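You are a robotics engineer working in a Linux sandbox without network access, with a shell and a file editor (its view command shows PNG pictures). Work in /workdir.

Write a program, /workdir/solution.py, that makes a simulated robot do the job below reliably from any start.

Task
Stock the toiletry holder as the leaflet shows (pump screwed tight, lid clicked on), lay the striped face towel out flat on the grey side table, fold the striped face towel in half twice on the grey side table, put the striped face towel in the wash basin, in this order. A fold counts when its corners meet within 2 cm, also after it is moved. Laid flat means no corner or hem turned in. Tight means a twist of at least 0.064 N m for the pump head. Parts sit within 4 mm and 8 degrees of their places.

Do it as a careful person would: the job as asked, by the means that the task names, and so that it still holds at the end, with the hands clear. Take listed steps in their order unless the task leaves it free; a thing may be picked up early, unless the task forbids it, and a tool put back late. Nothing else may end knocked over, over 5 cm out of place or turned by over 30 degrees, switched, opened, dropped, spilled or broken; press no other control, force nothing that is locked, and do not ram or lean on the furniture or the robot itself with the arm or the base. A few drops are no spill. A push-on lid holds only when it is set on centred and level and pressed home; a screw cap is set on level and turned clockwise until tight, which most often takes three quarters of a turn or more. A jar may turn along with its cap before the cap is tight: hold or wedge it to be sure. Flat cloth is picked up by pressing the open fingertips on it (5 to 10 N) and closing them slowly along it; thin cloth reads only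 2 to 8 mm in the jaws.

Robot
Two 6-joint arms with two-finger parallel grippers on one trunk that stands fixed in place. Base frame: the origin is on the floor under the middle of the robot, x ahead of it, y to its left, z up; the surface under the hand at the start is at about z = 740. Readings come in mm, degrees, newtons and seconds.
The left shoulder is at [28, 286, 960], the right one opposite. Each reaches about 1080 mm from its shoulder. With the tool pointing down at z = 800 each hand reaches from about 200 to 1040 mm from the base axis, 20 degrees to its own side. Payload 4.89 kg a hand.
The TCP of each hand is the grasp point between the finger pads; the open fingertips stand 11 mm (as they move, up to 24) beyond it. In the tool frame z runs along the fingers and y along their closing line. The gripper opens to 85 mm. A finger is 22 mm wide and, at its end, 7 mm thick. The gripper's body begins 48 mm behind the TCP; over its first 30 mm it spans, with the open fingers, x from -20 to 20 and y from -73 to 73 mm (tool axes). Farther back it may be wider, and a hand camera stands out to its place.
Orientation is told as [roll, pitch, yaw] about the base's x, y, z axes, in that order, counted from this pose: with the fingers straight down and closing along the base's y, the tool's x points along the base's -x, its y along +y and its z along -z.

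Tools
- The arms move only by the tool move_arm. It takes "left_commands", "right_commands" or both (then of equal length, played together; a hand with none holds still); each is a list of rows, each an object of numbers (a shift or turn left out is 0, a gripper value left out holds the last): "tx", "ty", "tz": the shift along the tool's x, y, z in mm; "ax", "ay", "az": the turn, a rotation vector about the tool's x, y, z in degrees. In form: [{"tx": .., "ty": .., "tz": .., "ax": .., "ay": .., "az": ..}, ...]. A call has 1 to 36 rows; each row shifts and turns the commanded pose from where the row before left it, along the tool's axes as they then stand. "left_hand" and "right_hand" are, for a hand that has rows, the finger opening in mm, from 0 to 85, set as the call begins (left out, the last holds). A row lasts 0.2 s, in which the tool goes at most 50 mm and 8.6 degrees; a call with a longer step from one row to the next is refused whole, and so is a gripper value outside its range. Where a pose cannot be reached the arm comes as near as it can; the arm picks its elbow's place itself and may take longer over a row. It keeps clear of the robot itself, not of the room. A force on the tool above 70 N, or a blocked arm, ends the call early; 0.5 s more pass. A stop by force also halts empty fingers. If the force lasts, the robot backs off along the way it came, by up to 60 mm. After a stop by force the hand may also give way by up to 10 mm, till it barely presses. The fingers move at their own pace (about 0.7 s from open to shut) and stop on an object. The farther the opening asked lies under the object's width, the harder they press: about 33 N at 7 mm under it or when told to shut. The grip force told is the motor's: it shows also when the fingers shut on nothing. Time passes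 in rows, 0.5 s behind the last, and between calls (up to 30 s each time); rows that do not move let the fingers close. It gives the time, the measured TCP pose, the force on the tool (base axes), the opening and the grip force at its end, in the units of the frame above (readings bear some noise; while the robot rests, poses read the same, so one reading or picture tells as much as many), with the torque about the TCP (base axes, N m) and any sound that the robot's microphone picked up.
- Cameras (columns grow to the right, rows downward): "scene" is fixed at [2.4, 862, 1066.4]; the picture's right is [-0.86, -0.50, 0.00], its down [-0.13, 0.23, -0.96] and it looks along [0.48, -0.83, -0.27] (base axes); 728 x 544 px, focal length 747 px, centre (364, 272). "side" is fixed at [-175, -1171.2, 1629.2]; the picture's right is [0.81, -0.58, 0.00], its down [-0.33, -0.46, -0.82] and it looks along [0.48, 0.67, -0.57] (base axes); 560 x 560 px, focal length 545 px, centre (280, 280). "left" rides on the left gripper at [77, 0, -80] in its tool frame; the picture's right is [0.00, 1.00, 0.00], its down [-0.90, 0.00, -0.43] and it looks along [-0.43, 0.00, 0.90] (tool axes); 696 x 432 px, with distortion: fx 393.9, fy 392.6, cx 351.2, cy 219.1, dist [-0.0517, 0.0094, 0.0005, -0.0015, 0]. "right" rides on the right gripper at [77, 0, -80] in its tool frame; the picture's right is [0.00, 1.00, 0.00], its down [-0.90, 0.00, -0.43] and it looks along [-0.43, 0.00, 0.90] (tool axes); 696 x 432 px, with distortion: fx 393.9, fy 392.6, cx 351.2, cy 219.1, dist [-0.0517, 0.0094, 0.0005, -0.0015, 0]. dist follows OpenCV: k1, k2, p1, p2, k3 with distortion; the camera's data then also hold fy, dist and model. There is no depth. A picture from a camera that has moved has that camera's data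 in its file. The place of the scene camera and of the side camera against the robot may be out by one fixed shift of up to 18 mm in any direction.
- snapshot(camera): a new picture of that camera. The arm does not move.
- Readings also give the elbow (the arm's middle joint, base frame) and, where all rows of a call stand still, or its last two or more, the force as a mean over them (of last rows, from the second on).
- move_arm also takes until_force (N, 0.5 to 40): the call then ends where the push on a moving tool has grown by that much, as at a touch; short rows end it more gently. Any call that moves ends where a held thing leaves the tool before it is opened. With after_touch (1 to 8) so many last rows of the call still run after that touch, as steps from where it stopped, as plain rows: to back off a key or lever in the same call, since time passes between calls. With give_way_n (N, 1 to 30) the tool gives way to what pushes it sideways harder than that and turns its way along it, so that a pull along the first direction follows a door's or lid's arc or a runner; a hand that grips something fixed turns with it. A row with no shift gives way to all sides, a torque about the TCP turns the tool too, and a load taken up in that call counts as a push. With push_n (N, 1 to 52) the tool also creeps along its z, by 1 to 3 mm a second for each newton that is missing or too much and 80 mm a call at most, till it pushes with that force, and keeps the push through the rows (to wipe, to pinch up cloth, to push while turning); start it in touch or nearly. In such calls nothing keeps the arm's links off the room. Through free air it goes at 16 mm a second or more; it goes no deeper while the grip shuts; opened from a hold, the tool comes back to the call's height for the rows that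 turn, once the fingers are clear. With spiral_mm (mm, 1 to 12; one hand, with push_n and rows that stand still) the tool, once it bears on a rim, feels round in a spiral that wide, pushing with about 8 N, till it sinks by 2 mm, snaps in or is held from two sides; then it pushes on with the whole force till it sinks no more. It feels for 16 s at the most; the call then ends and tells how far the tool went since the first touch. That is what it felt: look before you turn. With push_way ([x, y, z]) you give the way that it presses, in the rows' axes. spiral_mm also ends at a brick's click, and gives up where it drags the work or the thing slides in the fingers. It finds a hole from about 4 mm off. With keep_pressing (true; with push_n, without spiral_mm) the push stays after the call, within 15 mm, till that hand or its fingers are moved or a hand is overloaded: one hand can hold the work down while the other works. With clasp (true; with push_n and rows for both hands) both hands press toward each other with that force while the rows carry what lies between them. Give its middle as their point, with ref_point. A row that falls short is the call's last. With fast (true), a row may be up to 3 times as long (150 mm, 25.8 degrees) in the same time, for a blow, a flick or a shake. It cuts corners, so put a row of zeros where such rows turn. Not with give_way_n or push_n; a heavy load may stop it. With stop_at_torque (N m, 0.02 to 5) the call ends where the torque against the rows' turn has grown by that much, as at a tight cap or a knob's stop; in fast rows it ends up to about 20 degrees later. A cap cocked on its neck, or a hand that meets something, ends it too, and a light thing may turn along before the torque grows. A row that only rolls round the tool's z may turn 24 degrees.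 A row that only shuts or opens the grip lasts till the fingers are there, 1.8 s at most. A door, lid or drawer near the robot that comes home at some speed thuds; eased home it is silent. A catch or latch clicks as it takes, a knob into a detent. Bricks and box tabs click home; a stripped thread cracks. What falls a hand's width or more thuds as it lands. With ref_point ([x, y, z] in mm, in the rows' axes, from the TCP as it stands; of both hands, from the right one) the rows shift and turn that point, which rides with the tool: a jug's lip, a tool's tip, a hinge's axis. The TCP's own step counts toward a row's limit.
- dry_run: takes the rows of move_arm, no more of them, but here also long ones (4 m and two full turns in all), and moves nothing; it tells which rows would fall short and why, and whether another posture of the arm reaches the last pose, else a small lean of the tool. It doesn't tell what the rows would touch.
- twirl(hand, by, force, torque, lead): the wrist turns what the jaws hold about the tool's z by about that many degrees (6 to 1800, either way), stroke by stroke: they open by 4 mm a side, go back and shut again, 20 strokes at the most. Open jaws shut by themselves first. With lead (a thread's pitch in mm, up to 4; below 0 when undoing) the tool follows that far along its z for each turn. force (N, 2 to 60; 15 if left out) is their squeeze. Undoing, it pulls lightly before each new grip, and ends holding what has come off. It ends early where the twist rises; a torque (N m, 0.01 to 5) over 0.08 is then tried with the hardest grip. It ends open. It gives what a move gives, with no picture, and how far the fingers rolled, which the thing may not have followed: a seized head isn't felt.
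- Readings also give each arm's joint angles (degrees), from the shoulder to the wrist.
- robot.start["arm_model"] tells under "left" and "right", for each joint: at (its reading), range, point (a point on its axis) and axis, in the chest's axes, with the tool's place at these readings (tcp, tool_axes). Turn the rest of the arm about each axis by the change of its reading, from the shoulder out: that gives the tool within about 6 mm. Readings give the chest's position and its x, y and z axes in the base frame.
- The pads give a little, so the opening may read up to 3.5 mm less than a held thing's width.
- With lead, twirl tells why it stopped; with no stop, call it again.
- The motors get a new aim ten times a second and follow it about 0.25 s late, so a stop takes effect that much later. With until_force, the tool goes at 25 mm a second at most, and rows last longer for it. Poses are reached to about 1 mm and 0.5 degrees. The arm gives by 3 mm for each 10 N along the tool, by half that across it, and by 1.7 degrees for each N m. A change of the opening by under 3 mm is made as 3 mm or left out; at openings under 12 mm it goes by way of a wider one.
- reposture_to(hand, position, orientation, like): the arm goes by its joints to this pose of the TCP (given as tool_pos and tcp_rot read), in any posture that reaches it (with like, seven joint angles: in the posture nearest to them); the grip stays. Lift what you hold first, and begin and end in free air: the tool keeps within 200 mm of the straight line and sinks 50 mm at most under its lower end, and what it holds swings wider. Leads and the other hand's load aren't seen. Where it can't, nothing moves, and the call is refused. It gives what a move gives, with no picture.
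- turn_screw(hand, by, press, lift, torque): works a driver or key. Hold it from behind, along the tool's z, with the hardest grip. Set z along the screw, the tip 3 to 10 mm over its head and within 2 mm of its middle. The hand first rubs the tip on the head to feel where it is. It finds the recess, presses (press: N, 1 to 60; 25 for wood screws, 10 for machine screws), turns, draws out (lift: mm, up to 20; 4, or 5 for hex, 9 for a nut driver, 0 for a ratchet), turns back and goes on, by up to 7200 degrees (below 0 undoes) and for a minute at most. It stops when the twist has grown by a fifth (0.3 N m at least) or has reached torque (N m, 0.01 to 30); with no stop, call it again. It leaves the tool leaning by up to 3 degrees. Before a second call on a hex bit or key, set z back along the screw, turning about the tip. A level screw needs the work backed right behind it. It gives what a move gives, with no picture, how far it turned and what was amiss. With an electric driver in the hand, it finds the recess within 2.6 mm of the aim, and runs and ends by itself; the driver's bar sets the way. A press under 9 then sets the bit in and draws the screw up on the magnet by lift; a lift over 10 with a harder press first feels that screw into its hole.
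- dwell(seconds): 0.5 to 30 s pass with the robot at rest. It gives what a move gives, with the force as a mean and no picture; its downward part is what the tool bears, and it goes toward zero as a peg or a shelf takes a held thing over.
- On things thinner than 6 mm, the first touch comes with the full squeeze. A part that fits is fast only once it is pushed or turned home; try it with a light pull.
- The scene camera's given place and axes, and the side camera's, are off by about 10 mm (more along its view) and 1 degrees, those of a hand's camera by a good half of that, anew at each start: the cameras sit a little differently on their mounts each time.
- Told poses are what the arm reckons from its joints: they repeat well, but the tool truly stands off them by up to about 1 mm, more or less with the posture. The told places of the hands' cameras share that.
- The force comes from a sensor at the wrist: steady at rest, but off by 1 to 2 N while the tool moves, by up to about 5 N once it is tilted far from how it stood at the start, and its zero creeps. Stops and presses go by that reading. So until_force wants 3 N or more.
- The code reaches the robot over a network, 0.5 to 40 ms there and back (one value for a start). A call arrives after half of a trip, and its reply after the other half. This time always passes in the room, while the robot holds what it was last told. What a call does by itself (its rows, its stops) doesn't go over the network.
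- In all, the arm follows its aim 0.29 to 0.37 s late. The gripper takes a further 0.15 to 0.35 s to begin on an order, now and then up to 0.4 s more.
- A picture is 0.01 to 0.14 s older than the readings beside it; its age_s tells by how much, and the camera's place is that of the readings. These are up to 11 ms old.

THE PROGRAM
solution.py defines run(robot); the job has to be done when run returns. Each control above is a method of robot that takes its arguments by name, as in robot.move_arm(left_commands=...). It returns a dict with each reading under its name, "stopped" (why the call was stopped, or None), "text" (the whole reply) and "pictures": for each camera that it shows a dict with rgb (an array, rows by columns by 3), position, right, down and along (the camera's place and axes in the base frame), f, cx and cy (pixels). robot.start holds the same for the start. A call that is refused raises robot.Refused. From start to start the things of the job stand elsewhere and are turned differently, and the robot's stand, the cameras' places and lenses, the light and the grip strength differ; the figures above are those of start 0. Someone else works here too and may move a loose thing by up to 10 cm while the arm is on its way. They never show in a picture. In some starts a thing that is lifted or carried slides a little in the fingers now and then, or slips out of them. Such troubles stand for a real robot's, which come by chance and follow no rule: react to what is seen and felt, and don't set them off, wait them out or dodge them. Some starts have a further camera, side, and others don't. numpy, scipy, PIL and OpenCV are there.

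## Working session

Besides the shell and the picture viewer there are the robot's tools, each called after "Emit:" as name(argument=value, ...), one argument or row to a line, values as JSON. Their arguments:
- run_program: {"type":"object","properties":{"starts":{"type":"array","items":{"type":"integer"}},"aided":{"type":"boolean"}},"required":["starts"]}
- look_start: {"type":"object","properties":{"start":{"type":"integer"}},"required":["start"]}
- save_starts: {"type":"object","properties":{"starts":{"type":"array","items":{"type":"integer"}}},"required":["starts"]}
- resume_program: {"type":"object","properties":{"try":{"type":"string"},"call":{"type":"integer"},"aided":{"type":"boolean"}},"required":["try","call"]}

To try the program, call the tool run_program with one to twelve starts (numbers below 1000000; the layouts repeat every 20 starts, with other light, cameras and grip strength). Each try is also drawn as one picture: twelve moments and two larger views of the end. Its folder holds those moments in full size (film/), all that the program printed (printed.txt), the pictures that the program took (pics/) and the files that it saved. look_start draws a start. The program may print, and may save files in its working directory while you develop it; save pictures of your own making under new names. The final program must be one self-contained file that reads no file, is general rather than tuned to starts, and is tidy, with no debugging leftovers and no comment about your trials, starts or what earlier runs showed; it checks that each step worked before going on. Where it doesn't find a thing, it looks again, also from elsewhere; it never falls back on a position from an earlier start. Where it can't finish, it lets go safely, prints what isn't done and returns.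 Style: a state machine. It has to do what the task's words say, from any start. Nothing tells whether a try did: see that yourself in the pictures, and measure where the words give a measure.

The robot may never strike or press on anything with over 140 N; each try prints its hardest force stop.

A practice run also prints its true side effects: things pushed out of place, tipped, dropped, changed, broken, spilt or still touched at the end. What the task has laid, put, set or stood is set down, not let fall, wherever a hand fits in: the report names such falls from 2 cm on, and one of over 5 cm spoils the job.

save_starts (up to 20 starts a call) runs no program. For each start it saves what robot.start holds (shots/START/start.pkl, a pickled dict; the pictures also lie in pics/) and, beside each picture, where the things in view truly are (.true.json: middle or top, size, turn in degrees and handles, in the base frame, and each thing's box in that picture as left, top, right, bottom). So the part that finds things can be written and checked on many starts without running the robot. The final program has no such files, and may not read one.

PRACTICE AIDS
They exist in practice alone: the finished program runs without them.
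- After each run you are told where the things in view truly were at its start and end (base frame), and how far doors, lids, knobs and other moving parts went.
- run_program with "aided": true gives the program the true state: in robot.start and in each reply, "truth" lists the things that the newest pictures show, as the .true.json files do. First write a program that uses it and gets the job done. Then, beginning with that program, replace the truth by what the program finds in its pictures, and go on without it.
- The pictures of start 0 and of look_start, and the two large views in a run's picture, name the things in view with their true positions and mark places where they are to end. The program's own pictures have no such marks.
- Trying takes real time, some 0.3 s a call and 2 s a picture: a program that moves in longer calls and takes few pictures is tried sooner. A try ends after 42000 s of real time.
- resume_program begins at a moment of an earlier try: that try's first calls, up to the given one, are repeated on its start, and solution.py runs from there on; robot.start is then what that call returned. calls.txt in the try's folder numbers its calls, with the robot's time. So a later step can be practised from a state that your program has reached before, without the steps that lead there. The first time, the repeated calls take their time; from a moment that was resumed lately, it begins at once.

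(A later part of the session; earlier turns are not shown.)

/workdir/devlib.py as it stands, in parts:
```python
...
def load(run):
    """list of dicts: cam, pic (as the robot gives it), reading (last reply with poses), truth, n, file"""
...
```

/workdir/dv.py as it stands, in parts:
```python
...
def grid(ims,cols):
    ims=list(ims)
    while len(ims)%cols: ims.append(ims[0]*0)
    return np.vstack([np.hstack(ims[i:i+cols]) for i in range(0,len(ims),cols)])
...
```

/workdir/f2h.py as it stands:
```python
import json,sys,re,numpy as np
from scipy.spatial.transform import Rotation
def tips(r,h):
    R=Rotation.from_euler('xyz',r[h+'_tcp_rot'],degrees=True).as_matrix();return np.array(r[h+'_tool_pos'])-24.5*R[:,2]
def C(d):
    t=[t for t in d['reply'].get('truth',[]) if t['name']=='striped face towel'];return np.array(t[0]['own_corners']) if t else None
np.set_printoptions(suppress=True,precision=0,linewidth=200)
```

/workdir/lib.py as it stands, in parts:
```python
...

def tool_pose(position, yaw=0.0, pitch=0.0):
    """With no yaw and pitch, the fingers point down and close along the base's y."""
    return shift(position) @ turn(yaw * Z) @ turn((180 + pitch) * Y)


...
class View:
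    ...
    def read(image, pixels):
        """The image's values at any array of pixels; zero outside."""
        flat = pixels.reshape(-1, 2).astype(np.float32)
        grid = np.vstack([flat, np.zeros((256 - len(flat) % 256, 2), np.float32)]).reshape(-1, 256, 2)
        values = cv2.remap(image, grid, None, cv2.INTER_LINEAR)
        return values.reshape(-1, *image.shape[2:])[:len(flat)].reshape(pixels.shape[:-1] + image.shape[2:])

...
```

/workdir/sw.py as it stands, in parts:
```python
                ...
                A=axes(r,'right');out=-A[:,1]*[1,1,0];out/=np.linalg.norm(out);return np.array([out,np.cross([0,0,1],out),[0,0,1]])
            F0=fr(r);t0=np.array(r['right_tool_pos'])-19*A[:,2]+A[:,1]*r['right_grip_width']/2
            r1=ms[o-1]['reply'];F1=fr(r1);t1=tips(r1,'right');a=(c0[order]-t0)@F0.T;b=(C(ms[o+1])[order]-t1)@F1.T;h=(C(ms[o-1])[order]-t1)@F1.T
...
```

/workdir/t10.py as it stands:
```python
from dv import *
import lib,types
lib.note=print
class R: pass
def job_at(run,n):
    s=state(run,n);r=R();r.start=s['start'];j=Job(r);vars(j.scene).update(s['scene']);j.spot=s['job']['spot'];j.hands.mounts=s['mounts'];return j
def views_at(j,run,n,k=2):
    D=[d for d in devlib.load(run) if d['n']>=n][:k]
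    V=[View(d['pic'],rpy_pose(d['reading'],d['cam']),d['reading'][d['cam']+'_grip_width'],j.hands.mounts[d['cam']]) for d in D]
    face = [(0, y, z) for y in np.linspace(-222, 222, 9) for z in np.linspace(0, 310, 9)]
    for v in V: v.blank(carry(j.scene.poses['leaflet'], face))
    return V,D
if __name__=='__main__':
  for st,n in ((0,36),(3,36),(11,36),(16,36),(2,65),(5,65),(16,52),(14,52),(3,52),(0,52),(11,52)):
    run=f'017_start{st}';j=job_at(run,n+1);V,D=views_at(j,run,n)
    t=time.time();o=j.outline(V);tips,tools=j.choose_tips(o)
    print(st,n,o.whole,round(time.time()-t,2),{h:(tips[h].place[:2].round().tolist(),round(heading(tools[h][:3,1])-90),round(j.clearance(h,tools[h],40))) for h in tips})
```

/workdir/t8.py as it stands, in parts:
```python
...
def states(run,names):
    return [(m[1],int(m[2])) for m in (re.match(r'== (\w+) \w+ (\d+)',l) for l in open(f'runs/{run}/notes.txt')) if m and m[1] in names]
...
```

View /workdir/runs/023_start15/film.png

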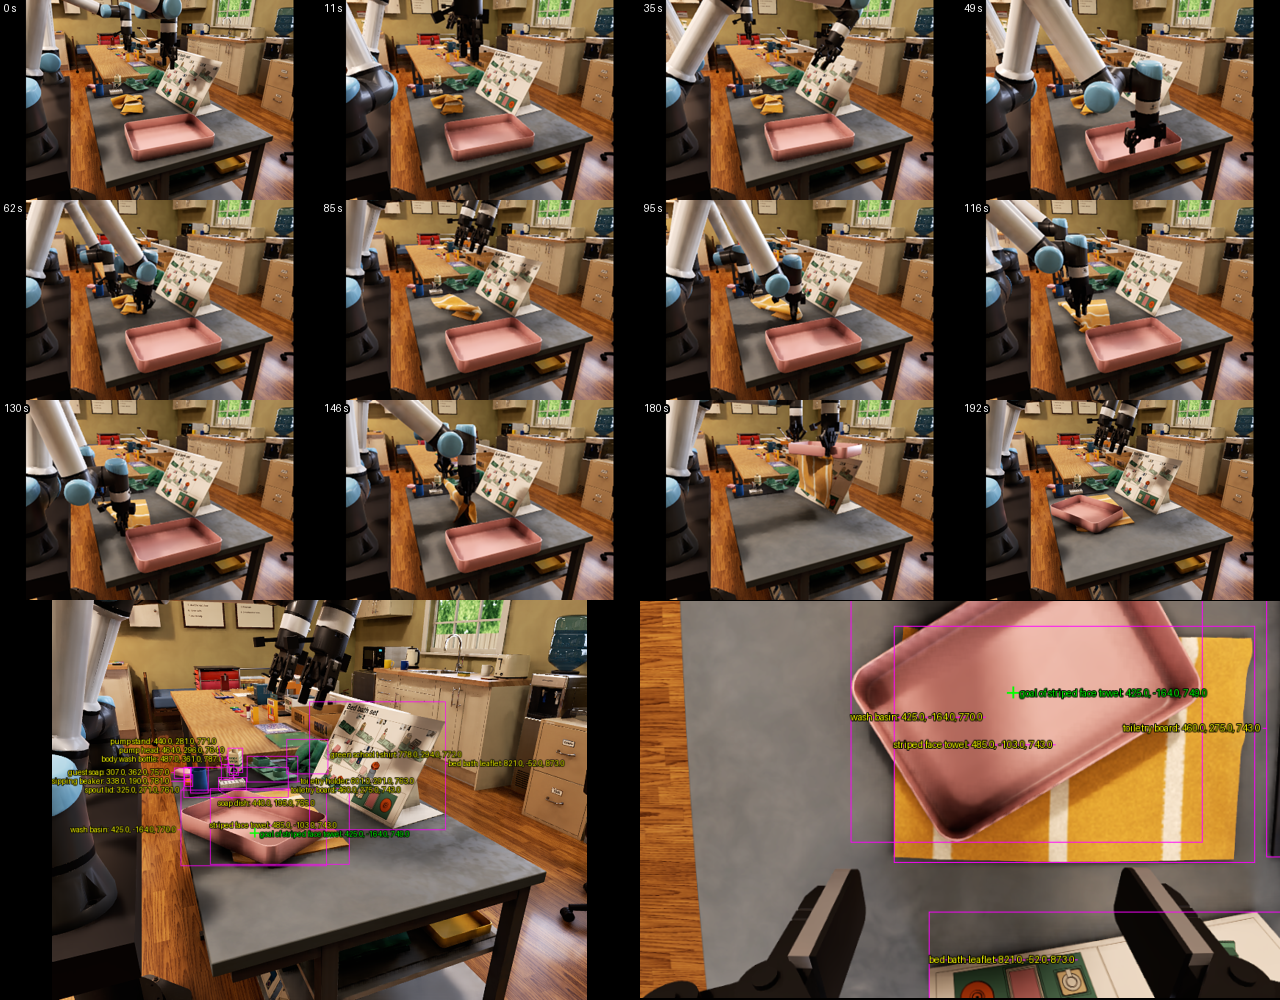

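```bash
cd /workdir && cat runs/023_start15/notes.txt | tail -62; cat ly.py; cat t18.py
```

```text
  find soap 0.89
  find lid 0.68
  find dish 0.73
  find bottle 0.77
  find pump 0.56
mapped 8 []
== map_towel bottle 18 19.7
  basin [ 528.05 -428.3   740.08] -3.6155201822170175 0.43972462209675517
  room [506.5  -90.86 740.  ] -49.891105917634775 -49.891105917634775
  pushed None [-0.8  1.   0.1]
== spread bottle 34 51.0
  towel True 30295.0 [[407.8, 82.0], [394.6, -155.9], [506.9, -164.4], [549.2, 41.9]] 142.0
  tips [(411.0, -152.0, 63, False), (508.0, -164.0, 123, False), (549.0, 39.0, -127, False), (408.0, 82.0, -67, True), (362.0, 3.0, -5, False)]
  chosen {'left': (408.0, 82.0, 23), 'right': (508.0, -164.0, -147)} []
  hover left [ 2.4 -0.3]
  hover right [-1.  -1.3]
  pinched [(2.3, [0.4, -1.7, -1.3]), (2.0, [-0.1, 0.1, -0.1])]
== lay bottle 45 65.1
  taut 228 [ 0.6 -0.2 -0.1] [-1.  -0.5 -0.6] 2.3 0.0
  >> lay (667,164,34) (580,-143,3) (612,-240,3) (660,27,271) spread 408
== trail bottle 46 68.2
  trail [np.float64(0.0), np.float64(0.0), np.float64(0.0), np.float64(0.0)]
  let go [(2.0, [395.2, 104.4, 772.6], [0.3, -0.5, 0.7])]
  >> trail (502,88,3) (577,-187,3) (448,-160,3) (392,107,7) spread 347
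== spread bottle 52 81.7
  towel True 41982.5 [[389.1, 110.7], [526.3, -278.8], [591.3, -202.6], [505.5, 103.6]] 121.1
  tips [(525.0, -273.0, 67, False), (504.0, 102.0, -128, False), (389.0, 111.0, -44, True)]
  chosen {'left': (389.0, 111.0, 61), 'right': (525.0, -273.0, -23)} []
  hover left [2.  0.2]
  hover right [4.3 1.5]
  pinched [(2.3, [1.0, -0.7, -1.3]), (5.2, [1.5, 1.2, 0.4])]
== lay bottle 64 95.1
  stretched 430 [ 0.5 -1.6  0.1] [-0.4  2.5 -0.7]
  taut 430 [ 0.5 -1.6  0.1] [-0.4  2.5 -0.7] 2.3 4.1
  let go [(2.3, [372.0, 121.7, 772.5], [1.6, -2.9, 0.8]), (4.1, [372.4, -303.9, 774.3], [2.0, 2.4, 6.6])]
  >> lay (583,18,3) (436,-349,13) (352,-205,4) (311,73,5) spread 440
== spread bottle 70 114.9
  towel True 75506.0 [[306.8, 74.9], [346.7, -322.6], [452.0, -346.3], [584.0, 19.7]] 107.0
  tips [(355.0, -321.0, 34, False), (581.0, 18.0, -148, False), (307.0, 75.0, -46, True)]
  chosen {'left': (307.0, 75.0, 74), 'right': (355.0, -321.0, -26)} []
  hover left [2.2 0.8]
  hover right [9. 0.]
  pinched [(2.3, [1.2, -0.7, -0.8]), (5.2, [1.9, 0.3, 1.6])]
== lay bottle 86 131.7
  stretched 421 [ 0.4 -1.7  0.8] [-0.3  1.7 -0.1]
  taut 421 [ 0.4 -1.7  0.8] [-0.3  1.7 -0.1] 2.3 4.3
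  let go [(2.3, [371.1, 117.5, 773.4], [-0.1, -1.6, 1.0]), (4.3, [371.1, -299.5, 773.0], [0.3, 1.1, 0.8])]
  >> lay (587,9,3) (446,-370,20) (357,-178,4) (324,93,3) spread 479
== spread bottle 92 151.4
  towel True 74752.0 [[318.8, 96.9], [347.4, -326.7], [444.4, -380.8], [588.4, 9.6]] 125.5
  tips [(442.0, -376.0, 106, False), (588.0, 10.0, -153, True), (318.0, 97.0, -47, True)]
  chosen {'left': (588.0, 10.0, -243), 'right': (442.0, -376.0, -164)} []
  hover left [-0.8 -0. ]
  hover right [-0.3  4. ]
  pinched [(2.3, [-0.9, -2.0, -1.8]), (7.2, [0.0, 0.1, 2.4])]
== lay bottle 106 168.5
  stretched 402 [ 0.  -2.6 -0.6] [ 0.7  2.2 -2.9]
  taut 402 [ 0.  -2.6 -0.6] [ 0.7  2.2 -2.9] 2.3 4.9
  let go [(2.3, [375.2, 109.8, 772.1], [1.2, -9.4, 1.1]), (5.2, [373.7, -290.3, 773.7], [2.3, 9.8, 5.4])]
  >> lay (356,109,6) (348,-298,12) (617,-316,3) (622,103,3) spread 499
== spread bottle 112 188.0
  towel True 47450.5 [[352.6, 114.0], [557.3, -313.8], [616.6, -317.2], [622.5, 106.1]] 142.5
import json,sys,re,numpy as np
from f2h import *
for st in sys.argv[2:]:
    run=f'runs/{sys.argv[1]}_start{st}';N=open(run+'/notes.txt').read();L={d['n']:d for d in map(json.loads,open(run+'/log.jsonl'))}
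    for m in re.finditer(r'chosen[^\n]*(\[.*?\])\n(?:(?!chosen).)*?== lay \w+ (\d+).*?taut (\d+).*?== (\w+) \w+ (\d+)(?:[^\n]*\n  towel \w+ \S+ \[\[.*?\]\] (\S+))?',N,re.S):
        a,b=int(m[2]),int(m[5]);ms=[L[n] for n in range(a+1,b+1) if L[n]['name']=='move_arm']
        k=[i for i,d in enumerate(ms) if 'until_force' in d['args']]
        if not k: continue
        d=ms[k[-1]];r=d['reply'];c=C(d);l,rr=tips(r,'left'),tips(r,'right');low=c[np.argsort(c[:,2])[:2]];low=low[np.argsort(-low[:,1])]
        hi=c[np.argsort(c[:,2])[2:]];hi=hi[np.argsort(-hi[:,1])]
        print(st,m[1][:9],'taut',m[3],'w',r['left_grip_width'],r['right_grip_width'],'held',(hi[0]-l).round(),(hi[1]-rr).round(),'low',(low[0]-l*[1,1,0]-[0,0,740]).round(),(low[1]-rr*[1,1,0]-[0,0,740]).round(),'->',m[4],m[6])
from t8 import *
lib.note=lambda *a:None
ims=[]
for a in sys.argv[2:]:
    st,i=a.split(':');run=f'{sys.argv[1]}_start{st}';n=states(run,('spread',))[int(i)][1]
    j=job_at(run,n);V,D=views_at(j,run,n+1);o=j.outline(V)
    t=next((d['truth']['striped face towel'] for d in D if 'striped face towel' in d['truth']),None)
    sc=2.0 if i=='0' else 1.2;o.points=o.points[::3]
    im,U=picture(o,None,H=190/sc,W=300/sc,sc=sc,k=1)
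    for k,c in enumerate(t['own_corners']): cv2.circle(im,U(c),3,(0,255,0),1);cv2.putText(im,f'{k}',U(c),0,.6,(0,255,0),2)
    cv2.putText(im,a,(5,15),0,.5,(255,255,255));ims.append(cv2.resize(im,(600,380)))
cv2.imwrite('v/a.png',grid(ims,3))
```

```bash
cd /workdir && cat t8.py && cat devlib.py | head -80 && ls runs/023_start5/pics | head -40 && cat prog/35_cloth.py
```

```text
from t10 import *
import sys,re
def picture(o,t,H=170,W=250,sc=1,k=0,mid=None):
    mid=o.middle if mid is None else mid
    g=np.stack(np.meshgrid(-np.arange(-H,H,1./sc),-np.arange(-W,W,1./sc),[0.],indexing='ij'),-1)[:,:,0]+[mid[0],mid[1],743]
    ims=[cv2.remap(v.rgb[:,:,::-1],v.project(g).astype(np.float32),None,cv2.INTER_CUBIC) for v in o.views[:2]]
    im=ims[0]
    if k==2 and len(ims)>1: im[:,int(W*sc):]=ims[1][:,int(W*sc):]
    if k==1: im=ims[-1]
    U=lambda q:(int(round(sc*(W-(q[1]-mid[1])))),int(round(sc*(H-(q[0]-mid[0])))))
    for p in o.points[::3]: cv2.circle(im,U(p),0,(255,0,0),-1)
    if t:
        for i,c in enumerate(t['own_corners']): cv2.circle(im,U(c),3,(0,255,0),1);cv2.putText(im,f'{c[2]-740:.0f}',U(c),0,.4,(0,255,0))
    return im,U
def states(run,names):
    return [(m[1],int(m[2])) for m in (re.match(r'== (\w+) \w+ (\d+)',l) for l in open(f'runs/{run}/notes.txt')) if m and m[1] in names]
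def shown(run,n,**k):
    j=job_at(run,n);V,D=views_at(j,run,n+1);o=j.outline(V)
    t=next((d['truth']['striped face towel'] for d in D if 'striped face towel' in d['truth']),None)
    im,U=picture(o,t,**k)
    cv2.putText(im,f'{run[4:]} {n} u{o.unevenness():.1f} {t and t["lies_open"]}',(5,15),0,.5,(255,255,255))
    return im
if __name__=='__main__':
    lib.note=lambda *a:None
    ims=[]
    for a in sys.argv[2:]:
        st,lo,hi=map(int,a.split(':'));run=f'{sys.argv[1]}_start{st}'
        for name,n in states(run,('spread',))[lo:hi]: ims.append(shown(run,n,k=2))
    cv2.imwrite('v/a.png',grid(ims,4))
import json,glob,cv2,numpy as np
from scipy.spatial.transform import Rotation
np.set_printoptions(suppress=True,precision=2,linewidth=200)
def load(run):
    """list of dicts: cam, pic (as the robot gives it), reading (last reply with poses), truth, n, file"""
    files=sorted(f for f in glob.glob(f'/workdir/runs/{run}/pics/*.png') if '/000_' not in f)
    L=[json.loads(l) for l in open(f'/workdir/runs/{run}/log.jsonl')]
    snaps=[d for d in L if d['name']=='snapshot']
    files=files[len(files)-len(snaps):] if len(files)>=len(snaps) else files
    out=[];last=None;k=0
    for d in L:
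        r=d['reply']
        if 'left_tool_pos' in r: last=r
        if d['name']=='snapshot':
            c=d['args']['camera']; p={a:(np.array(b) if isinstance(b,list) else b) for a,b in r['cams'][c].items()}
            if k>=len(files): break
            p['rgb']=cv2.imread(files[k])[:,:,::-1].copy()
            out.append(dict(cam=c,pic=p,reading=last,truth={t['name']:t for t in r.get('truth',[])},n=d['n'],file=files[k])); k+=1
    return out
000_left.json
000_left.png
000_right.json
000_right.png
000_scene.json
000_scene.png
000_side.json
000_side.png
005_left.json
005_left.png
007_left.json
007_left.png
009_left.json
009_left.png
012_left.json
012_left.png
014_left.json
014_left.png
016_left.json
016_left.png
019_left.json
019_left.png
021_left.json
021_left.png
025_right.json
025_right.png
027_right.json
027_right.png
030_right.json
030_right.png
032_right.json
032_right.png
034_right.json
034_right.png
043_left.json
043_left.png
044_right.json
044_right.png
048_left.json
048_left.png


# ---------------------------------------------------------------------------------------------
# The towel's outline
# ---------------------------------------------------------------------------------------------

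TOWEL_LENGTH, TOWEL_WIDTH = 418.0, 278.0
CLOTH_TOP, FOLDED_TOP, PACKET_TOP = TABLE_TOP + 3, TABLE_TOP + 10, TABLE_TOP + 16
STRIPE_NOTCH = 7.0  # how far the outline dips in at the end of a white stripe

# A point of the outline, the direction into the cloth, and whether it is a corner that lies flat and free.
Tip = collections.namedtuple('Tip', 'place inward plain')


def yellowness(view):
    red, green, blue = np.moveaxis(cv2.GaussianBlur(view.rgb.astype(np.float32), (0, 0), 0.7), 2, 0)
    return np.clip(((green - blue) / (red + 20) - 0.24) * 8 + 0.5, 0, 1) * (red > green)


def disc(diameter):
    return cv2.getStructuringElement(cv2.MORPH_ELLIPSE, (diameter, diameter))


def across(direction):
    return np.cross(Z, direction)


class Loop:
    """A closed line: points a millimetre apart, anticlockwise."""

    def __init__(self, points):
        closed = np.vstack([points, points[:1]])
        run = np.cumsum(norm(closed - np.vstack([points[:1], points])))
        even = np.column_stack([np.interp(np.arange(0, run[-1] + 0.5), run, axis) for axis in closed.T])
        self.points = gaussian_filter1d(even, 1.5, axis=0, mode='wrap')

    def stretch(self, index, first, last):
        return self.points[np.arange(index + first, index + last) % len(self.points)]

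    def nearest(self, point):
        return int(norm((self.points - point)[:, :2]).argmin())

    def wedge(self, index, reach):
        """The direction inward at a point, and the angle that the line makes there."""
        before, after = (unit(self.stretch(index, *ends).mean(0) - self.points[index])
                         for ends in ((-reach, -8), (8, reach)))
        inward = unit(across(after - before))
        return inward, angle_between(before, inward) + angle_between(after, inward)

    def corner(self, index):
        """Where the straight stretches before and after a point meet."""
        sides = [self.stretch(index, *ends)[:, :2] for ends in ((-40, -7), (7, 40))]
        normals = np.array([np.linalg.svd(side - side.mean(0))[2][1] for side in sides])
        levels = [normal @ side.mean(0) for normal, side in zip(normals, sides)]
        pull = 1e-3 * np.eye(2)
        place = np.linalg.solve(normals.T @ normals + pull, normals.T @ levels + pull @ self.points[index, :2])
        return vec(*place, self.points[index, 2])


class Outline(Loop):
    """The towel's outline on a level plane. It is `whole` if the pictures show all of it."""

    def __init__(self, views, area, height):
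        origin, size = vec(*area[0], 0), np.subtract(*area[::-1]).astype(int)
        cells = np.moveaxis(np.indices((*size, 1)), 0, -1)[:, :, 0]
        share = map_of(views, height, yellowness, (origin + cells).astype(np.float32))
        mask = cv2.morphologyEx((share > 0.65).astype(np.uint8), cv2.MORPH_OPEN, disc(3))
        mask = cv2.morphologyEx(np.pad(mask, 40), cv2.MORPH_CLOSE, disc(35 if height == CLOTH_TOP else 61))[40:-40, 40:-40]
        contours, _ = cv2.findContours(mask, cv2.RETR_EXTERNAL, cv2.CHAIN_APPROX_NONE)
        contour = max(contours, key=cv2.contourArea, default=np.zeros((1, 1, 2), np.int32))

        def placed(line):
            return origin + np.column_stack([line[:, 0, 1], line[:, 0, 0], np.full(len(line), height)])

        super().__init__(placed(contour))
        self.hull = Loop(placed(contour[np.sort(cv2.convexHull(contour, returnPoints=False)[:, 0])]))
        unseen = cv2.dilate(np.isnan(share).astype(np.uint8), disc(7))
        self.area = cv2.contourArea(contour)
        self.whole = self.area > 8000 and not unseen[contour[:, 0, 1], contour[:, 0, 0]].any()
        self.middle, self.views = (self.points.min(0) + self.points.max(0)) / 2, views

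    def tip(self, point):
        index = self.nearest(point)
        (inward, angle), corner = self.wedge(index, 30), self.corner(index)
        rays = np.array([turn(way * Z)[:3, :3] @ inward for way in range(-39, 40, 3)])
        fan = corner + 7 * inward + np.arange(32)[:, None, None] * rays
        yellow, shades = (map_of(self.views, 0, feature, fan) for feature in (yellowness, brightness))
        plain = abs(angle - 98) < 18 and norm(corner - self.points[index]) < 6 and yellow.min() > 0.8 and np.ptp(shades) < 0.7
        return Tip(corner if plain else self.points[index], inward, bool(plain))

    def tips(self):
        """The places where the outline stands out sharply."""
        angles = np.array([self.hull.wedge(index, 22)[1] for index in range(len(self.hull.points))])
        sharpest = (angles == minimum_filter1d(angles, 41, mode='wrap')) & (angles < 145)
        return [self.tip(point) for point in self.hull.points[sharpest]]

    def corners(self):
        """The corners of a four-sided outline: near left, near right, far right, far left."""
        slant = (cv2.minAreaRect(self.points[:, :2].astype(np.float32))[2] + 45) % 90 - 45
        return np.array([self.corner(int((self.points @ turn((slant + way) * Z)[:3, 0]).argmax()))
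                         for way in (135, -135, -45, 45)])

    def unevenness(self):
        """How far the outline strays from that of the towel lying flat, at the most."""
        ideal = ring(TOWEL_WIDTH / 2, TOWEL_LENGTH / 2, 0, 1)[0]
        corners = self.corners()
        pose = shift(corners.mean(0)) @ turn(heading(corners[2:].sum(0) - corners[:2].sum(0)) * Z)
        beyond = (np.abs(carry(inverse(pose), self.points)[:, :2]) - (TOWEL_WIDTH / 2, TOWEL_LENGTH / 2)).max(1)
        missed = norm(carry(pose, ideal)[::2, None] - self.hull.points).min(1)
        return max(beyond.max(), -beyond.min() - STRIPE_NOTCH, missed.max())
```

```bash
cd /workdir && export OMP_NUM_THREADS=1 OPENBLAS_NUM_THREADS=1 && cat t10.py && cat > t19.py <<'E'
from t8 import *
# close-ups of the heap's right corner in the hover pictures
lib.note=lambda *a:None
ims=[]
for st in sys.argv[2:]:
    run=f'{sys.argv[1]}_start{st}';n=states(run,('spread',))[0][1]
    D=[d for d in load(run) if d['n']>n and d['cam']=='right']
    d=D[1] if D[1]['reading']['right_tool_pos'][2]<960 else D[2]
    p=d['pic'];t=d['truth']['striped face towel'];c=np.array(t['own_corners'][2]);q=c-p['position']
    u=p['cx']+p['f']*(q@p['right'])/(q@p['along']);v=p['cy']+p['f']*(q@p['down'])/(q@p['along'])
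    im=cv2.getRectSubPix(p['rgb'][:,:,::-1].copy(),(200,150),(float(u),float(v)));im=cv2.resize(im,None,fx=2,fy=2,interpolation=cv2.INTER_CUBIC)
    cv2.circle(im,(200,150),3,(0,255,0),1);cv2.putText(im,st,(5,15),0,.5,(255,255,255));ims.append(im)
cv2.imwrite('v/a.png',grid(ims,4))
E
python t19.py 023 0 10 15 1 11 18 2 3 4 5 7 14
```

```text
from dv import *
import lib,types
lib.note=print
class R: pass
def job_at(run,n):
    s=state(run,n);r=R();r.start=s['start'];j=Job(r);vars(j.scene).update(s['scene']);j.spot=s['job']['spot'];j.hands.mounts=s['mounts'];return j
def views_at(j,run,n,k=2):
    D=[d for d in devlib.load(run) if d['n']>=n][:k]
    V=[View(d['pic'],rpy_pose(d['reading'],d['cam']),d['reading'][d['cam']+'_grip_width'],j.hands.mounts[d['cam']]) for d in D]
    face = [(0, y, z) for y in np.linspace(-222, 222, 9) for z in np.linspace(0, 310, 9)]
    for v in V: v.blank(carry(j.scene.poses['leaflet'], face))
    return V,D
if __name__=='__main__':
  for st,n in ((0,36),(3,36),(11,36),(16,36),(2,65),(5,65),(16,52),(14,52),(3,52),(0,52),(11,52)):
    run=f'017_start{st}';j=job_at(run,n+1);V,D=views_at(j,run,n)
    t=time.time();o=j.outline(V);tips,tools=j.choose_tips(o)
    print(st,n,o.whole,round(time.time()-t,2),{h:(tips[h].place[:2].round().tolist(),round(heading(tools[h][:3,1])-90),round(j.clearance(h,tools[h],40))) for h in tips})Traceback (most recent call last):
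  File "/workdir/t19.py", line 7, in <module>
    D=[d for d in load(run) if d['n']>n and d['cam']=='right']
                  ^^^^
NameError: name 'load' is not defined. Did you mean: 'float'?
```

```bash
cd /workdir && export OMP_NUM_THREADS=1 OPENBLAS_NUM_THREADS=1 && sed -i 's/in load(run)/in devlib.load(run)/' t19.py && python t19.py 023 0 10 15 1 11 18 2 3 4 5 7 14
```

```text
(no output)
```

View /workdir/v/a.png

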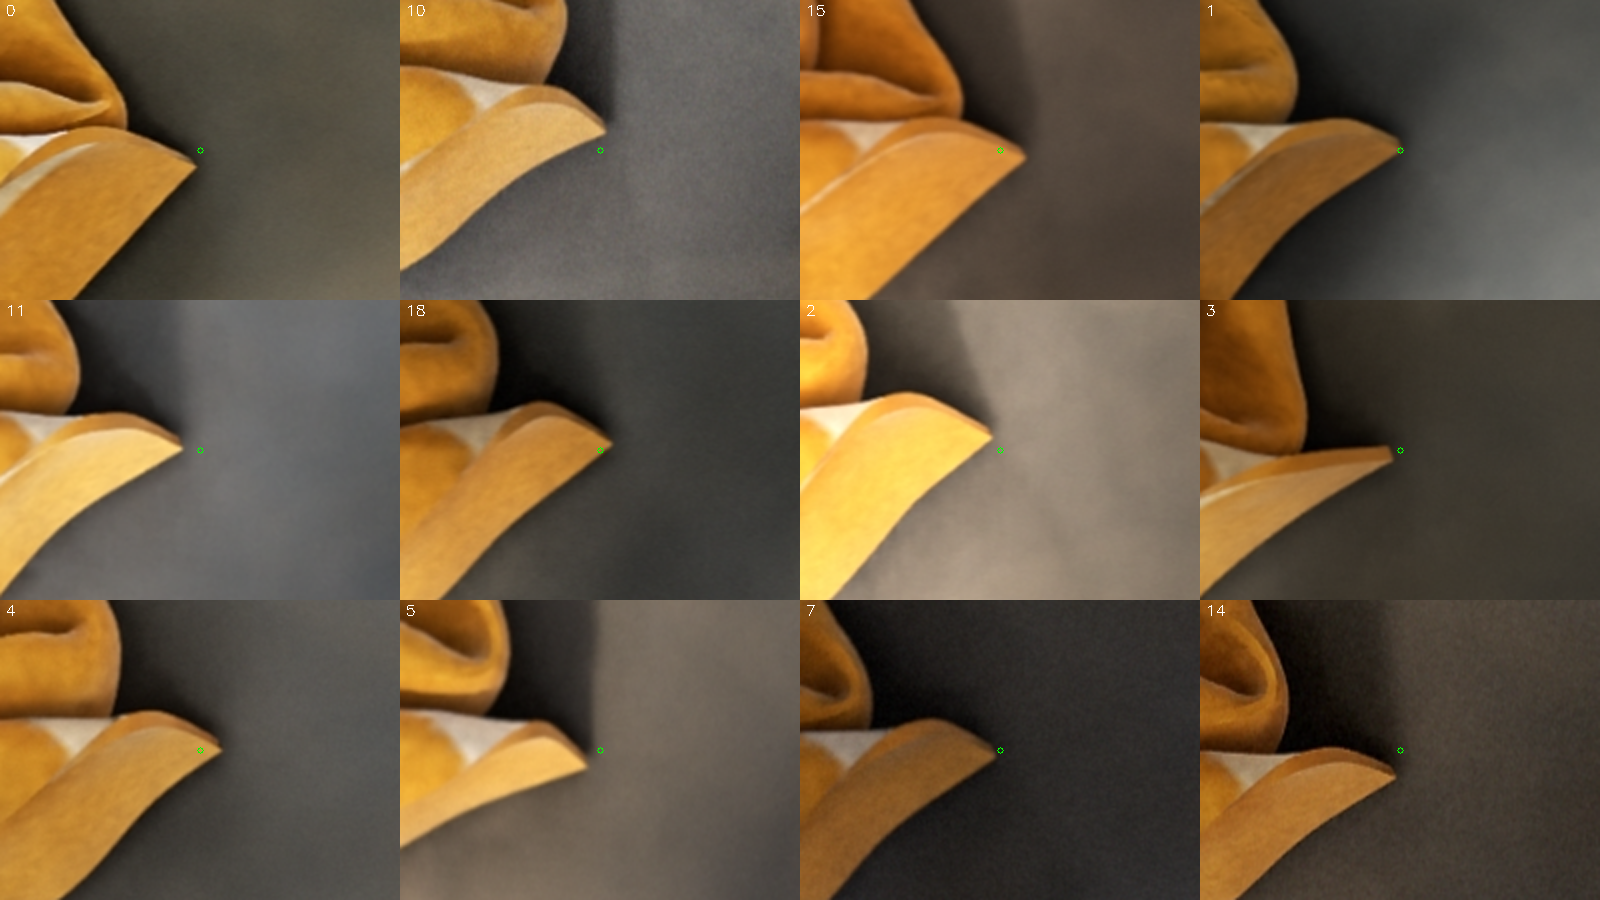

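```bash
cd /workdir && export OMP_NUM_THREADS=1 OPENBLAS_NUM_THREADS=1 && cat f2h.py && cat > sc.py <<'E'
import json,sys,re,numpy as np
from f2h import *
# stow trace: corners relative to the right fingertips, per call
for st in sys.argv[2:]:
    run=f'runs/{sys.argv[1]}_start{st}';N=open(run+'/notes.txt').read();L={d['n']:d for d in map(json.loads,open(run+'/log.jsonl'))}
    S=[(m[1],int(m[2])) for m in re.finditer(r'== (\w+) \w+ (\d+)',N)]+[('end',max(L))]
    for (name,a),(_,b) in zip(S,S[1:]):
        if name!='stow': continue
        print('--',st);last=None
        for n in range(a+1,b+1):
            d=L[n]
            if d['name']!='move_arm': continue
            try:c=C(d)
            except Exception: continue
            if last is not None and np.abs(c-last).max()<1.5: continue
            last=c;r=d['reply'];t=tips(r,'right');m=c.mean(0)
            print(n,'tip',(t-[0,0,740]).round().astype(int),'w',r['right_grip_width'],'mid-tip',(m-t).round().astype(int),'|',' '.join(str((c[i]-m).round().astype(int)) for i in (2,1,0,3)))
E
python sc.py 023 0 10 1 2 18 4
```

```text
import json,sys,re,numpy as np
from scipy.spatial.transform import Rotation
def tips(r,h):
    R=Rotation.from_euler('xyz',r[h+'_tcp_rot'],degrees=True).as_matrix();return np.array(r[h+'_tool_pos'])-24.5*R[:,2]
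def C(d):
    t=[t for t in d['reply'].get('truth',[]) if t['name']=='striped face towel'];return np.array(t[0]['own_corners']) if t else None
np.set_printoptions(suppress=True,precision=0,linewidth=200)
-- 0
89 tip [ 431 -331  137] w 29.5 mid-tip [ -67  -30 -126] | [-1  2 -8] [ 5 -5 -5] [-4  1  4] [-1  2  9]
98 tip [ 438 -194    9] w 15.1 mid-tip [ -71 -149    3] | [-2  2 -8] [ 4 -5 -5] [-4  1  4] [ 0  3 10]
99 tip [ 434 -270  235] w 14.0 mid-tip [ -58    4 -157] | [-8  7 -3] [ 14  15 -12] [-2 -2  3] [ -4 -20  11]
100 tip [ 457 -369  240] w 14.0 mid-tip [ -56  -18 -157] | [-8  1 -2] [ 12  16 -14] [-2  0  2] [ -3 -18  12]
101 tip [ 455 -154   18] w 14.0 mid-tip [ -59 -149   -8] | [-14  16  -2] [ 14 -10  -7] [ 1 -4  2] [-1 -4  8]
102 tip [ 455 -154   18] w 40.0 mid-tip [ -59 -153   -8] | [-14  16  -2] [14 -9 -7] [ 1 -4  2] [-1 -4  8]
-- 0
104 tip [ 474 -395  225] w 85.1 mid-tip [ -78   88 -214] | [-14  16  -2] [14 -9 -7] [ 1 -4  2] [-1 -4  8]
114 tip [ 457 -138    8] w 14.4 mid-tip [ -57 -152    3] | [-15  16  -2] [14 -9 -8] [ 1 -3  1] [ 0 -3  8]
115 tip [ 460 -214  236] w 13.1 mid-tip [ -59   -8 -156] | [-10   3  -2] [ 19   9 -14] [-1  3  4] [ -9 -15  12]
116 tip [ 316 -552  243] w 12.4 mid-tip [  -6   57 -158] | [ 4 11 -1] [  9 -21 -14] [3 3 4] [-16   7  11]
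117 tip [ 533 -552   22] w 12.4 mid-tip [-144   70  -10] | [17  9  0] [-11 -21  -5] [-5  3 -2] [-2  9  6]
118 tip [ 534 -553   21] w 40.3 mid-tip [-153   70  -10] | [17 10  0] [-10 -22  -4] [-4  2 -2] [-2 10  6]
-- 10
110 tip [ 419 -520  335] w 50.4 mid-tip [   3  337 -323] | [ 0  0 -7] [ 8 -6 -4] [-5  2  3] [-2  4  9]
119 tip [465 -13   9] w 15.5 mid-tip [ -48 -147    3] | [ 0 -2 -7] [ 7 -8 -4] [-5  2  3] [-3  8  9]
120 tip [463 -88 235] w 14.8 mid-tip [ -49    1 -151] | [-21   8   0] [  7   8 -14] [ 5 -2  4] [  8 -14  10]
121 tip [ 505 -198  240] w 14.8 mid-tip [ -51   -8 -150] | [-24  10   1] [  7   6 -13] [ 6 -4  3] [ 10 -14  10]
122 tip [506  16  19] w 14.8 mid-tip [ -53 -141   -8] | [-24  23  -2] [  6 -12  -8] [ 8 -6  2] [12 -4  8]
123 tip [506  17  18] w 40.7 mid-tip [ -49 -153   -7] | [-26  22  -2] [  7 -13  -8] [ 8 -6  2] [12 -4  8]
-- 10
125 tip [ 524 -223  226] w 85.3 mid-tip [ -66   87 -216] | [-26  22  -2] [  7 -13  -8] [ 8 -6  2] [12 -4  8]
135 tip [510  33   9] w 14.8 mid-tip [ -56 -147    2] | [-24  21  -2] [  6 -14  -8] [ 7 -5  2] [12 -3  8]
136 tip [500 -43 233] w 12.7 mid-tip [ -55   -9 -150] | [-36  -4  16] [  4   8 -16] [12  2 -3] [19 -8  4]
137 tip [ 423 -379  243] w 12.0 mid-tip [ -12   50 -153] | [-14  25  10] [ 19  -2 -16] [ 2 -5  0] [ -8 -17   5]
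138 tip [ 639 -380   23] w 12.0 mid-tip [-140   56  -10] | [34 33 -2] [-18 -11  -6] [-7 -7  1] [ -9 -16   7]
139 tip [ 639 -380   23] w 40.0 mid-tip [-143   56  -10] | [36 35 -2] [-18 -11  -6] [-8 -7  1] [-10 -16   7]
-- 1
89 tip [ 390 -308  137] w 30.0 mid-tip [ -66  -32 -124] | [-3  2 -6] [ 1 -2 -2] [ 4 -6  2] [-1  5  6]
98 tip [ 388 -174    8] w 15.6 mid-tip [ -64 -134    5] | [-4  1 -6] [ 0 -2 -2] [ 4 -6  2] [0 6 6]
99 tip [ 386 -251  235] w 14.0 mid-tip [ -59  -21 -139] | [-5  7 -8] [ 6  3 -6] [ 4 -3 -2] [-6 -8 16]
100 tip [ 409 -345  240] w 14.0 mid-tip [ -58  -14 -140] | [-6 14 -8] [ 6  1 -7] [ 6 -5 -2] [ -6 -11  16]
101 tip [ 408 -160   22] w 13.6 mid-tip [ -59 -136  -10] | [-5  5 -6] [ 4 -4 -2] [ 6 -8  2] [-5  7  7]
-- 1
104 tip [ 427 -371  225] w 85.2 mid-tip [ -78   74 -214] | [-5  6 -6] [ 4 -4 -2] [ 7 -8  2] [-5  7  7]
114 tip [ 413 -132    8] w 15.2 mid-tip [ -62 -137    3] | [-6  6 -6] [ 4 -4 -2] [ 6 -8  2] [-4  7  6]
115 tip [ 409 -210  235] w 14.4 mid-tip [ -61  -23 -139] | [-4  5 -8] [ 7  3 -6] [ 5 -2 -2] [-8 -6 16]
116 tip [ 353 -528  244] w 13.2 mid-tip [ -18   60 -142] | [ 7  8 -7] [ 4 -6 -6] [-1 -6 -2] [-9  4 15]
117 tip [ 539 -528   28] w 13.2 mid-tip [-139   60  -13] | [ 6  7 -6] [-4 -6 -2] [-8 -7  3] [6 6 5]
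-- 2
89 tip [ 420 -520  337] w 50.3 mid-tip [ -89  288 -323] | [-2  2 -6] [ 4 -2 -4] [ 1 -6  2] [-4  6  8]
98 tip [405 -57   8] w 13.7 mid-tip [ -76 -152    6] | [-1  1 -6] [ 4 -3 -4] [ 1 -5  2] [-3  7  8]
99 tip [ 401 -134  236] w 12.9 mid-tip [ -58    1 -161] | [  0  14 -10] [ 4  1 -4] [ 6 -5 -4] [-10 -10  17]
100 tip [ 423 -251  240] w 12.9 mid-tip [ -57  -23 -161] | [  0  14 -11] [ 4  0 -4] [ 6 -4 -3] [-10 -10  17]
101 tip [422 -36  19] w 12.9 mid-tip [ -60 -155   -8] | [-1  4 -6] [ 1 -2  0] [ 7 -8  1] [-8  7  6]
102 tip [423 -35  19] w 39.6 mid-tip [ -61 -159   -8] | [-1  4 -6] [ 1 -2  0] [ 7 -8  1] [-7  6  6]
-- 2
104 tip [ 441 -276  224] w 85.1 mid-tip [ -79   82 -213] | [-1  4 -6] [ 1 -2  0] [ 7 -8  1] [-7  6  6]
117 tip [427 -18   8] w 14.4 mid-tip [ -66 -154    3] | [-1  4 -6] [ 1 -2  0] [ 7 -8  1] [-7  7  6]
118 tip [425 -95 236] w 13.7 mid-tip [ -61   -7 -160] | [-6 12 -6] [ 2  2 -3] [10 -2 -5] [ -6 -10  15]
119 tip [ 617 -434  242] w 12.9 mid-tip [   8  -61 -161] | [-12  -4  -8] [-3  4 -3] [ 2  8 -4] [12 -8 16]
120 tip [ 399 -434   23] w 12.6 mid-tip [151 -63  -5] | [ -8  -5 -10] [-6  2  3] [16 10  0] [-2 -7  6]
121 tip [ 399 -434   23] w 40.3 mid-tip [159 -62  -6] | [-9 -5 -8] [-6  2  3] [15 10  0] [-1 -7  6]
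-- 18
89 tip [ 420 -519  337] w 50.4 mid-tip [-109  224 -324] | [-2  5 -8] [-1 -1 -2] [ 3 -8  1] [1 4 8]
98 tip [ 373 -116    9] w 13.2 mid-tip [ -62 -154    4] | [-2  4 -7] [-2 -2 -1] [ 4 -7  1] [1 4 8]
99 tip [ 373 -196  235] w 12.8 mid-tip [ -55  -10 -162] | [ -2  10 -12] [-1  2 -4] [ 7  0 -2] [ -5 -12  18]
100 tip [ 399 -299  239] w 12.8 mid-tip [ -55  -24 -161] | [  0   8 -14] [-1  1 -4] [ 6 -1 -2] [-6 -9 20]
101 tip [397 -86  18] w 12.8 mid-tip [ -58 -154   -9] | [-6 19 -4] [-3 -6 -2] [ 10 -12  -2] [-2  0  8]
102 tip [397 -86  18] w 40.4 mid-tip [ -57 -158   -9] | [-6 19 -4] [-2 -7 -2] [ 10 -12  -2] [-2 -1  8]
-- 18
104 tip [ 416 -325  224] w 85.2 mid-tip [ -75   81 -214] | [-6 19 -4] [-2 -7 -2] [ 10 -12  -2] [-2  0  8]
114 tip [399 -69   9] w 14.4 mid-tip [ -59 -151    1] | [-6 18 -5] [-3 -8 -2] [ 10 -12  -1] [-2  1  7]
115 tip [ 400 -149  235] w 13.6 mid-tip [ -52  -15 -161] | [ 0  9 -8] [-4  0 -4] [11  0 -4] [ -7 -10  17]
116 tip [ 545 -489  244] w 12.8 mid-tip [  17  -52 -161] | [-9  0 -8] [-1 -2 -4] [ 0 10 -5] [ 9 -8 18]
117 tip [ 330 -481   23] w 12.8 mid-tip [153 -61  -9] | [-14  -7  -3] [ 6 -4 -2] [12 14 -2] [-4 -4  6]
118 tip [ 330 -481   23] w 39.6 mid-tip [156 -60  -9] | [-14  -7  -3] [ 6 -3 -2] [12 14 -1] [-4 -3  6]
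-- 4
89 tip [ 534 -287  137] w 29.9 mid-tip [ -67  -33 -124] | [-1  6 -8] [ 3 -4 -4] [ 0 -5  2] [-1  4  8]
98 tip [ 534 -150    8] w 17.7 mid-tip [ -66 -143    5] | [-2  5 -8] [ 2 -5 -3] [ 0 -5  2] [-1  5  8]
99 tip [ 531 -227  235] w 15.1 mid-tip [ -60  -16 -147] | [-5  8 -4] [ 4  6 -8] [ 3 -2 -3] [ -2 -12  14]
100 tip [ 557 -320  240] w 15.1 mid-tip [ -60  -18 -146] | [-8 12 -4] [ 5  5 -8] [ 4 -3 -4] [  0 -13  14]
101 tip [ 557 -115   23] w 15.1 mid-tip [ -59 -140  -12] | [-13  17  -3] [ 0 -3 -2] [  9 -13  -2] [3 0 8]
103 tip [ 556 -115  142] w 50.4 mid-tip [ -59 -139 -131] | [-12  16  -4] [ 1 -4 -2] [  9 -14  -1] [2 0 8]
-- 4
104 tip [ 575 -345  225] w 85.3 mid-tip [ -78   91 -213] | [-12  16  -4] [ 1 -4 -2] [  9 -14  -1] [2 0 8]
117 tip [560 -88   5] w 28.1 mid-tip [ -61 -146    6] | [-12  15  -4] [ 0 -4 -2] [ 10 -13  -2] [2 1 8]
```

```bash
cd /workdir && export OMP_NUM_THREADS=1 OPENBLAS_NUM_THREADS=1 && cat t14.py t17.py; python t17.py 023 0 10 1 11 18 2 3
```

```text
from t8 import *
lib.note=lambda *a:None
def rect(run,n,h=755,k=0,H=95,W=135,sc=1.7):
    j=job_at(run,n);V,D=views_at(j,run,n+1);t=next((d['truth']['striped face towel'] for d in D if 'striped face towel' in d['truth']),None)
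    mid=np.mean(t['corners'],0)
    g=np.stack(np.meshgrid(-np.arange(-H,H,1./sc),-np.arange(-W,W,1./sc),[0.],indexing='ij'),-1)[:,:,0]+[mid[0],mid[1],h]
    im=cv2.remap(V[k].rgb[:,:,::-1],V[k].project(g).astype(np.float32),None,cv2.INTER_CUBIC)
    U=lambda q:(int(round(sc*(W-(q[1]-mid[1])))),int(round(sc*(H-(q[0]-mid[0])))))
    for i,c in enumerate(t['own_corners']): cv2.circle(im,U(c),3,(0,255,0),1);cv2.putText(im,f'{c[2]-740:.0f}',U(c),0,.4,(0,255,0))
    cv2.putText(im,run,(5,15),0,.5,(255,255,255))
    return im
if __name__=='__main__':
    ims=[]
    run='019_start4';ims.append(rect(run,states(run,('fold_long',))[0][1],743,0,95*1.7,135*1.7,1)[:323,:459])
    for st in sys.argv[2:]:
        run=f'{sys.argv[1]}_start{st}';ims.append(rect(run,states(run,('stow',))[0][1],k=1))
    ims=[cv2.resize(i,(459,323)) for i in ims]
    cv2.imwrite('v/a.png',grid(ims,3))
from t8 import *
lib.note=lambda *a:None
def rect(run,n,h=755,H=105,W=150,sc=1.5):
    j=job_at(run,n);V,D=views_at(j,run,n+1,1);t=next((d['truth']['striped face towel'] for d in D if 'striped face towel' in d['truth']),None)
    mid=place_of(j.scene.poses['basin'])
    g=np.stack(np.meshgrid(-np.arange(-H,H,1./sc),np.arange(-W,W,1./sc),[0.],indexing='ij'),-1)[:,:,0][...,[1,0,2]]+[mid[0],mid[1],h]
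    im=cv2.remap(V[0].rgb[:,:,::-1],V[0].project(g).astype(np.float32),None,cv2.INTER_CUBIC)
    U=lambda q:(int(round(sc*(W+(q[0]-mid[0])))),int(round(sc*(H-(q[1]-mid[1])))))
    for i,c in enumerate(t['own_corners']): cv2.circle(im,U(c),3,(0,255,0),1);cv2.putText(im,f'{i}',U(c),0,.4,(0,0,0))
    cv2.putText(im,run+f' {n}',(5,15),0,.5,(255,0,0))
    return im
ims=[]
for st in sys.argv[2:]:
    run=f'{sys.argv[1]}_start{st}'
    for _,n in states(run,('stow','finish'))[1:]: ims.append(rect(run,n))
cv2.imwrite('v/a.png',grid(ims,4))
```

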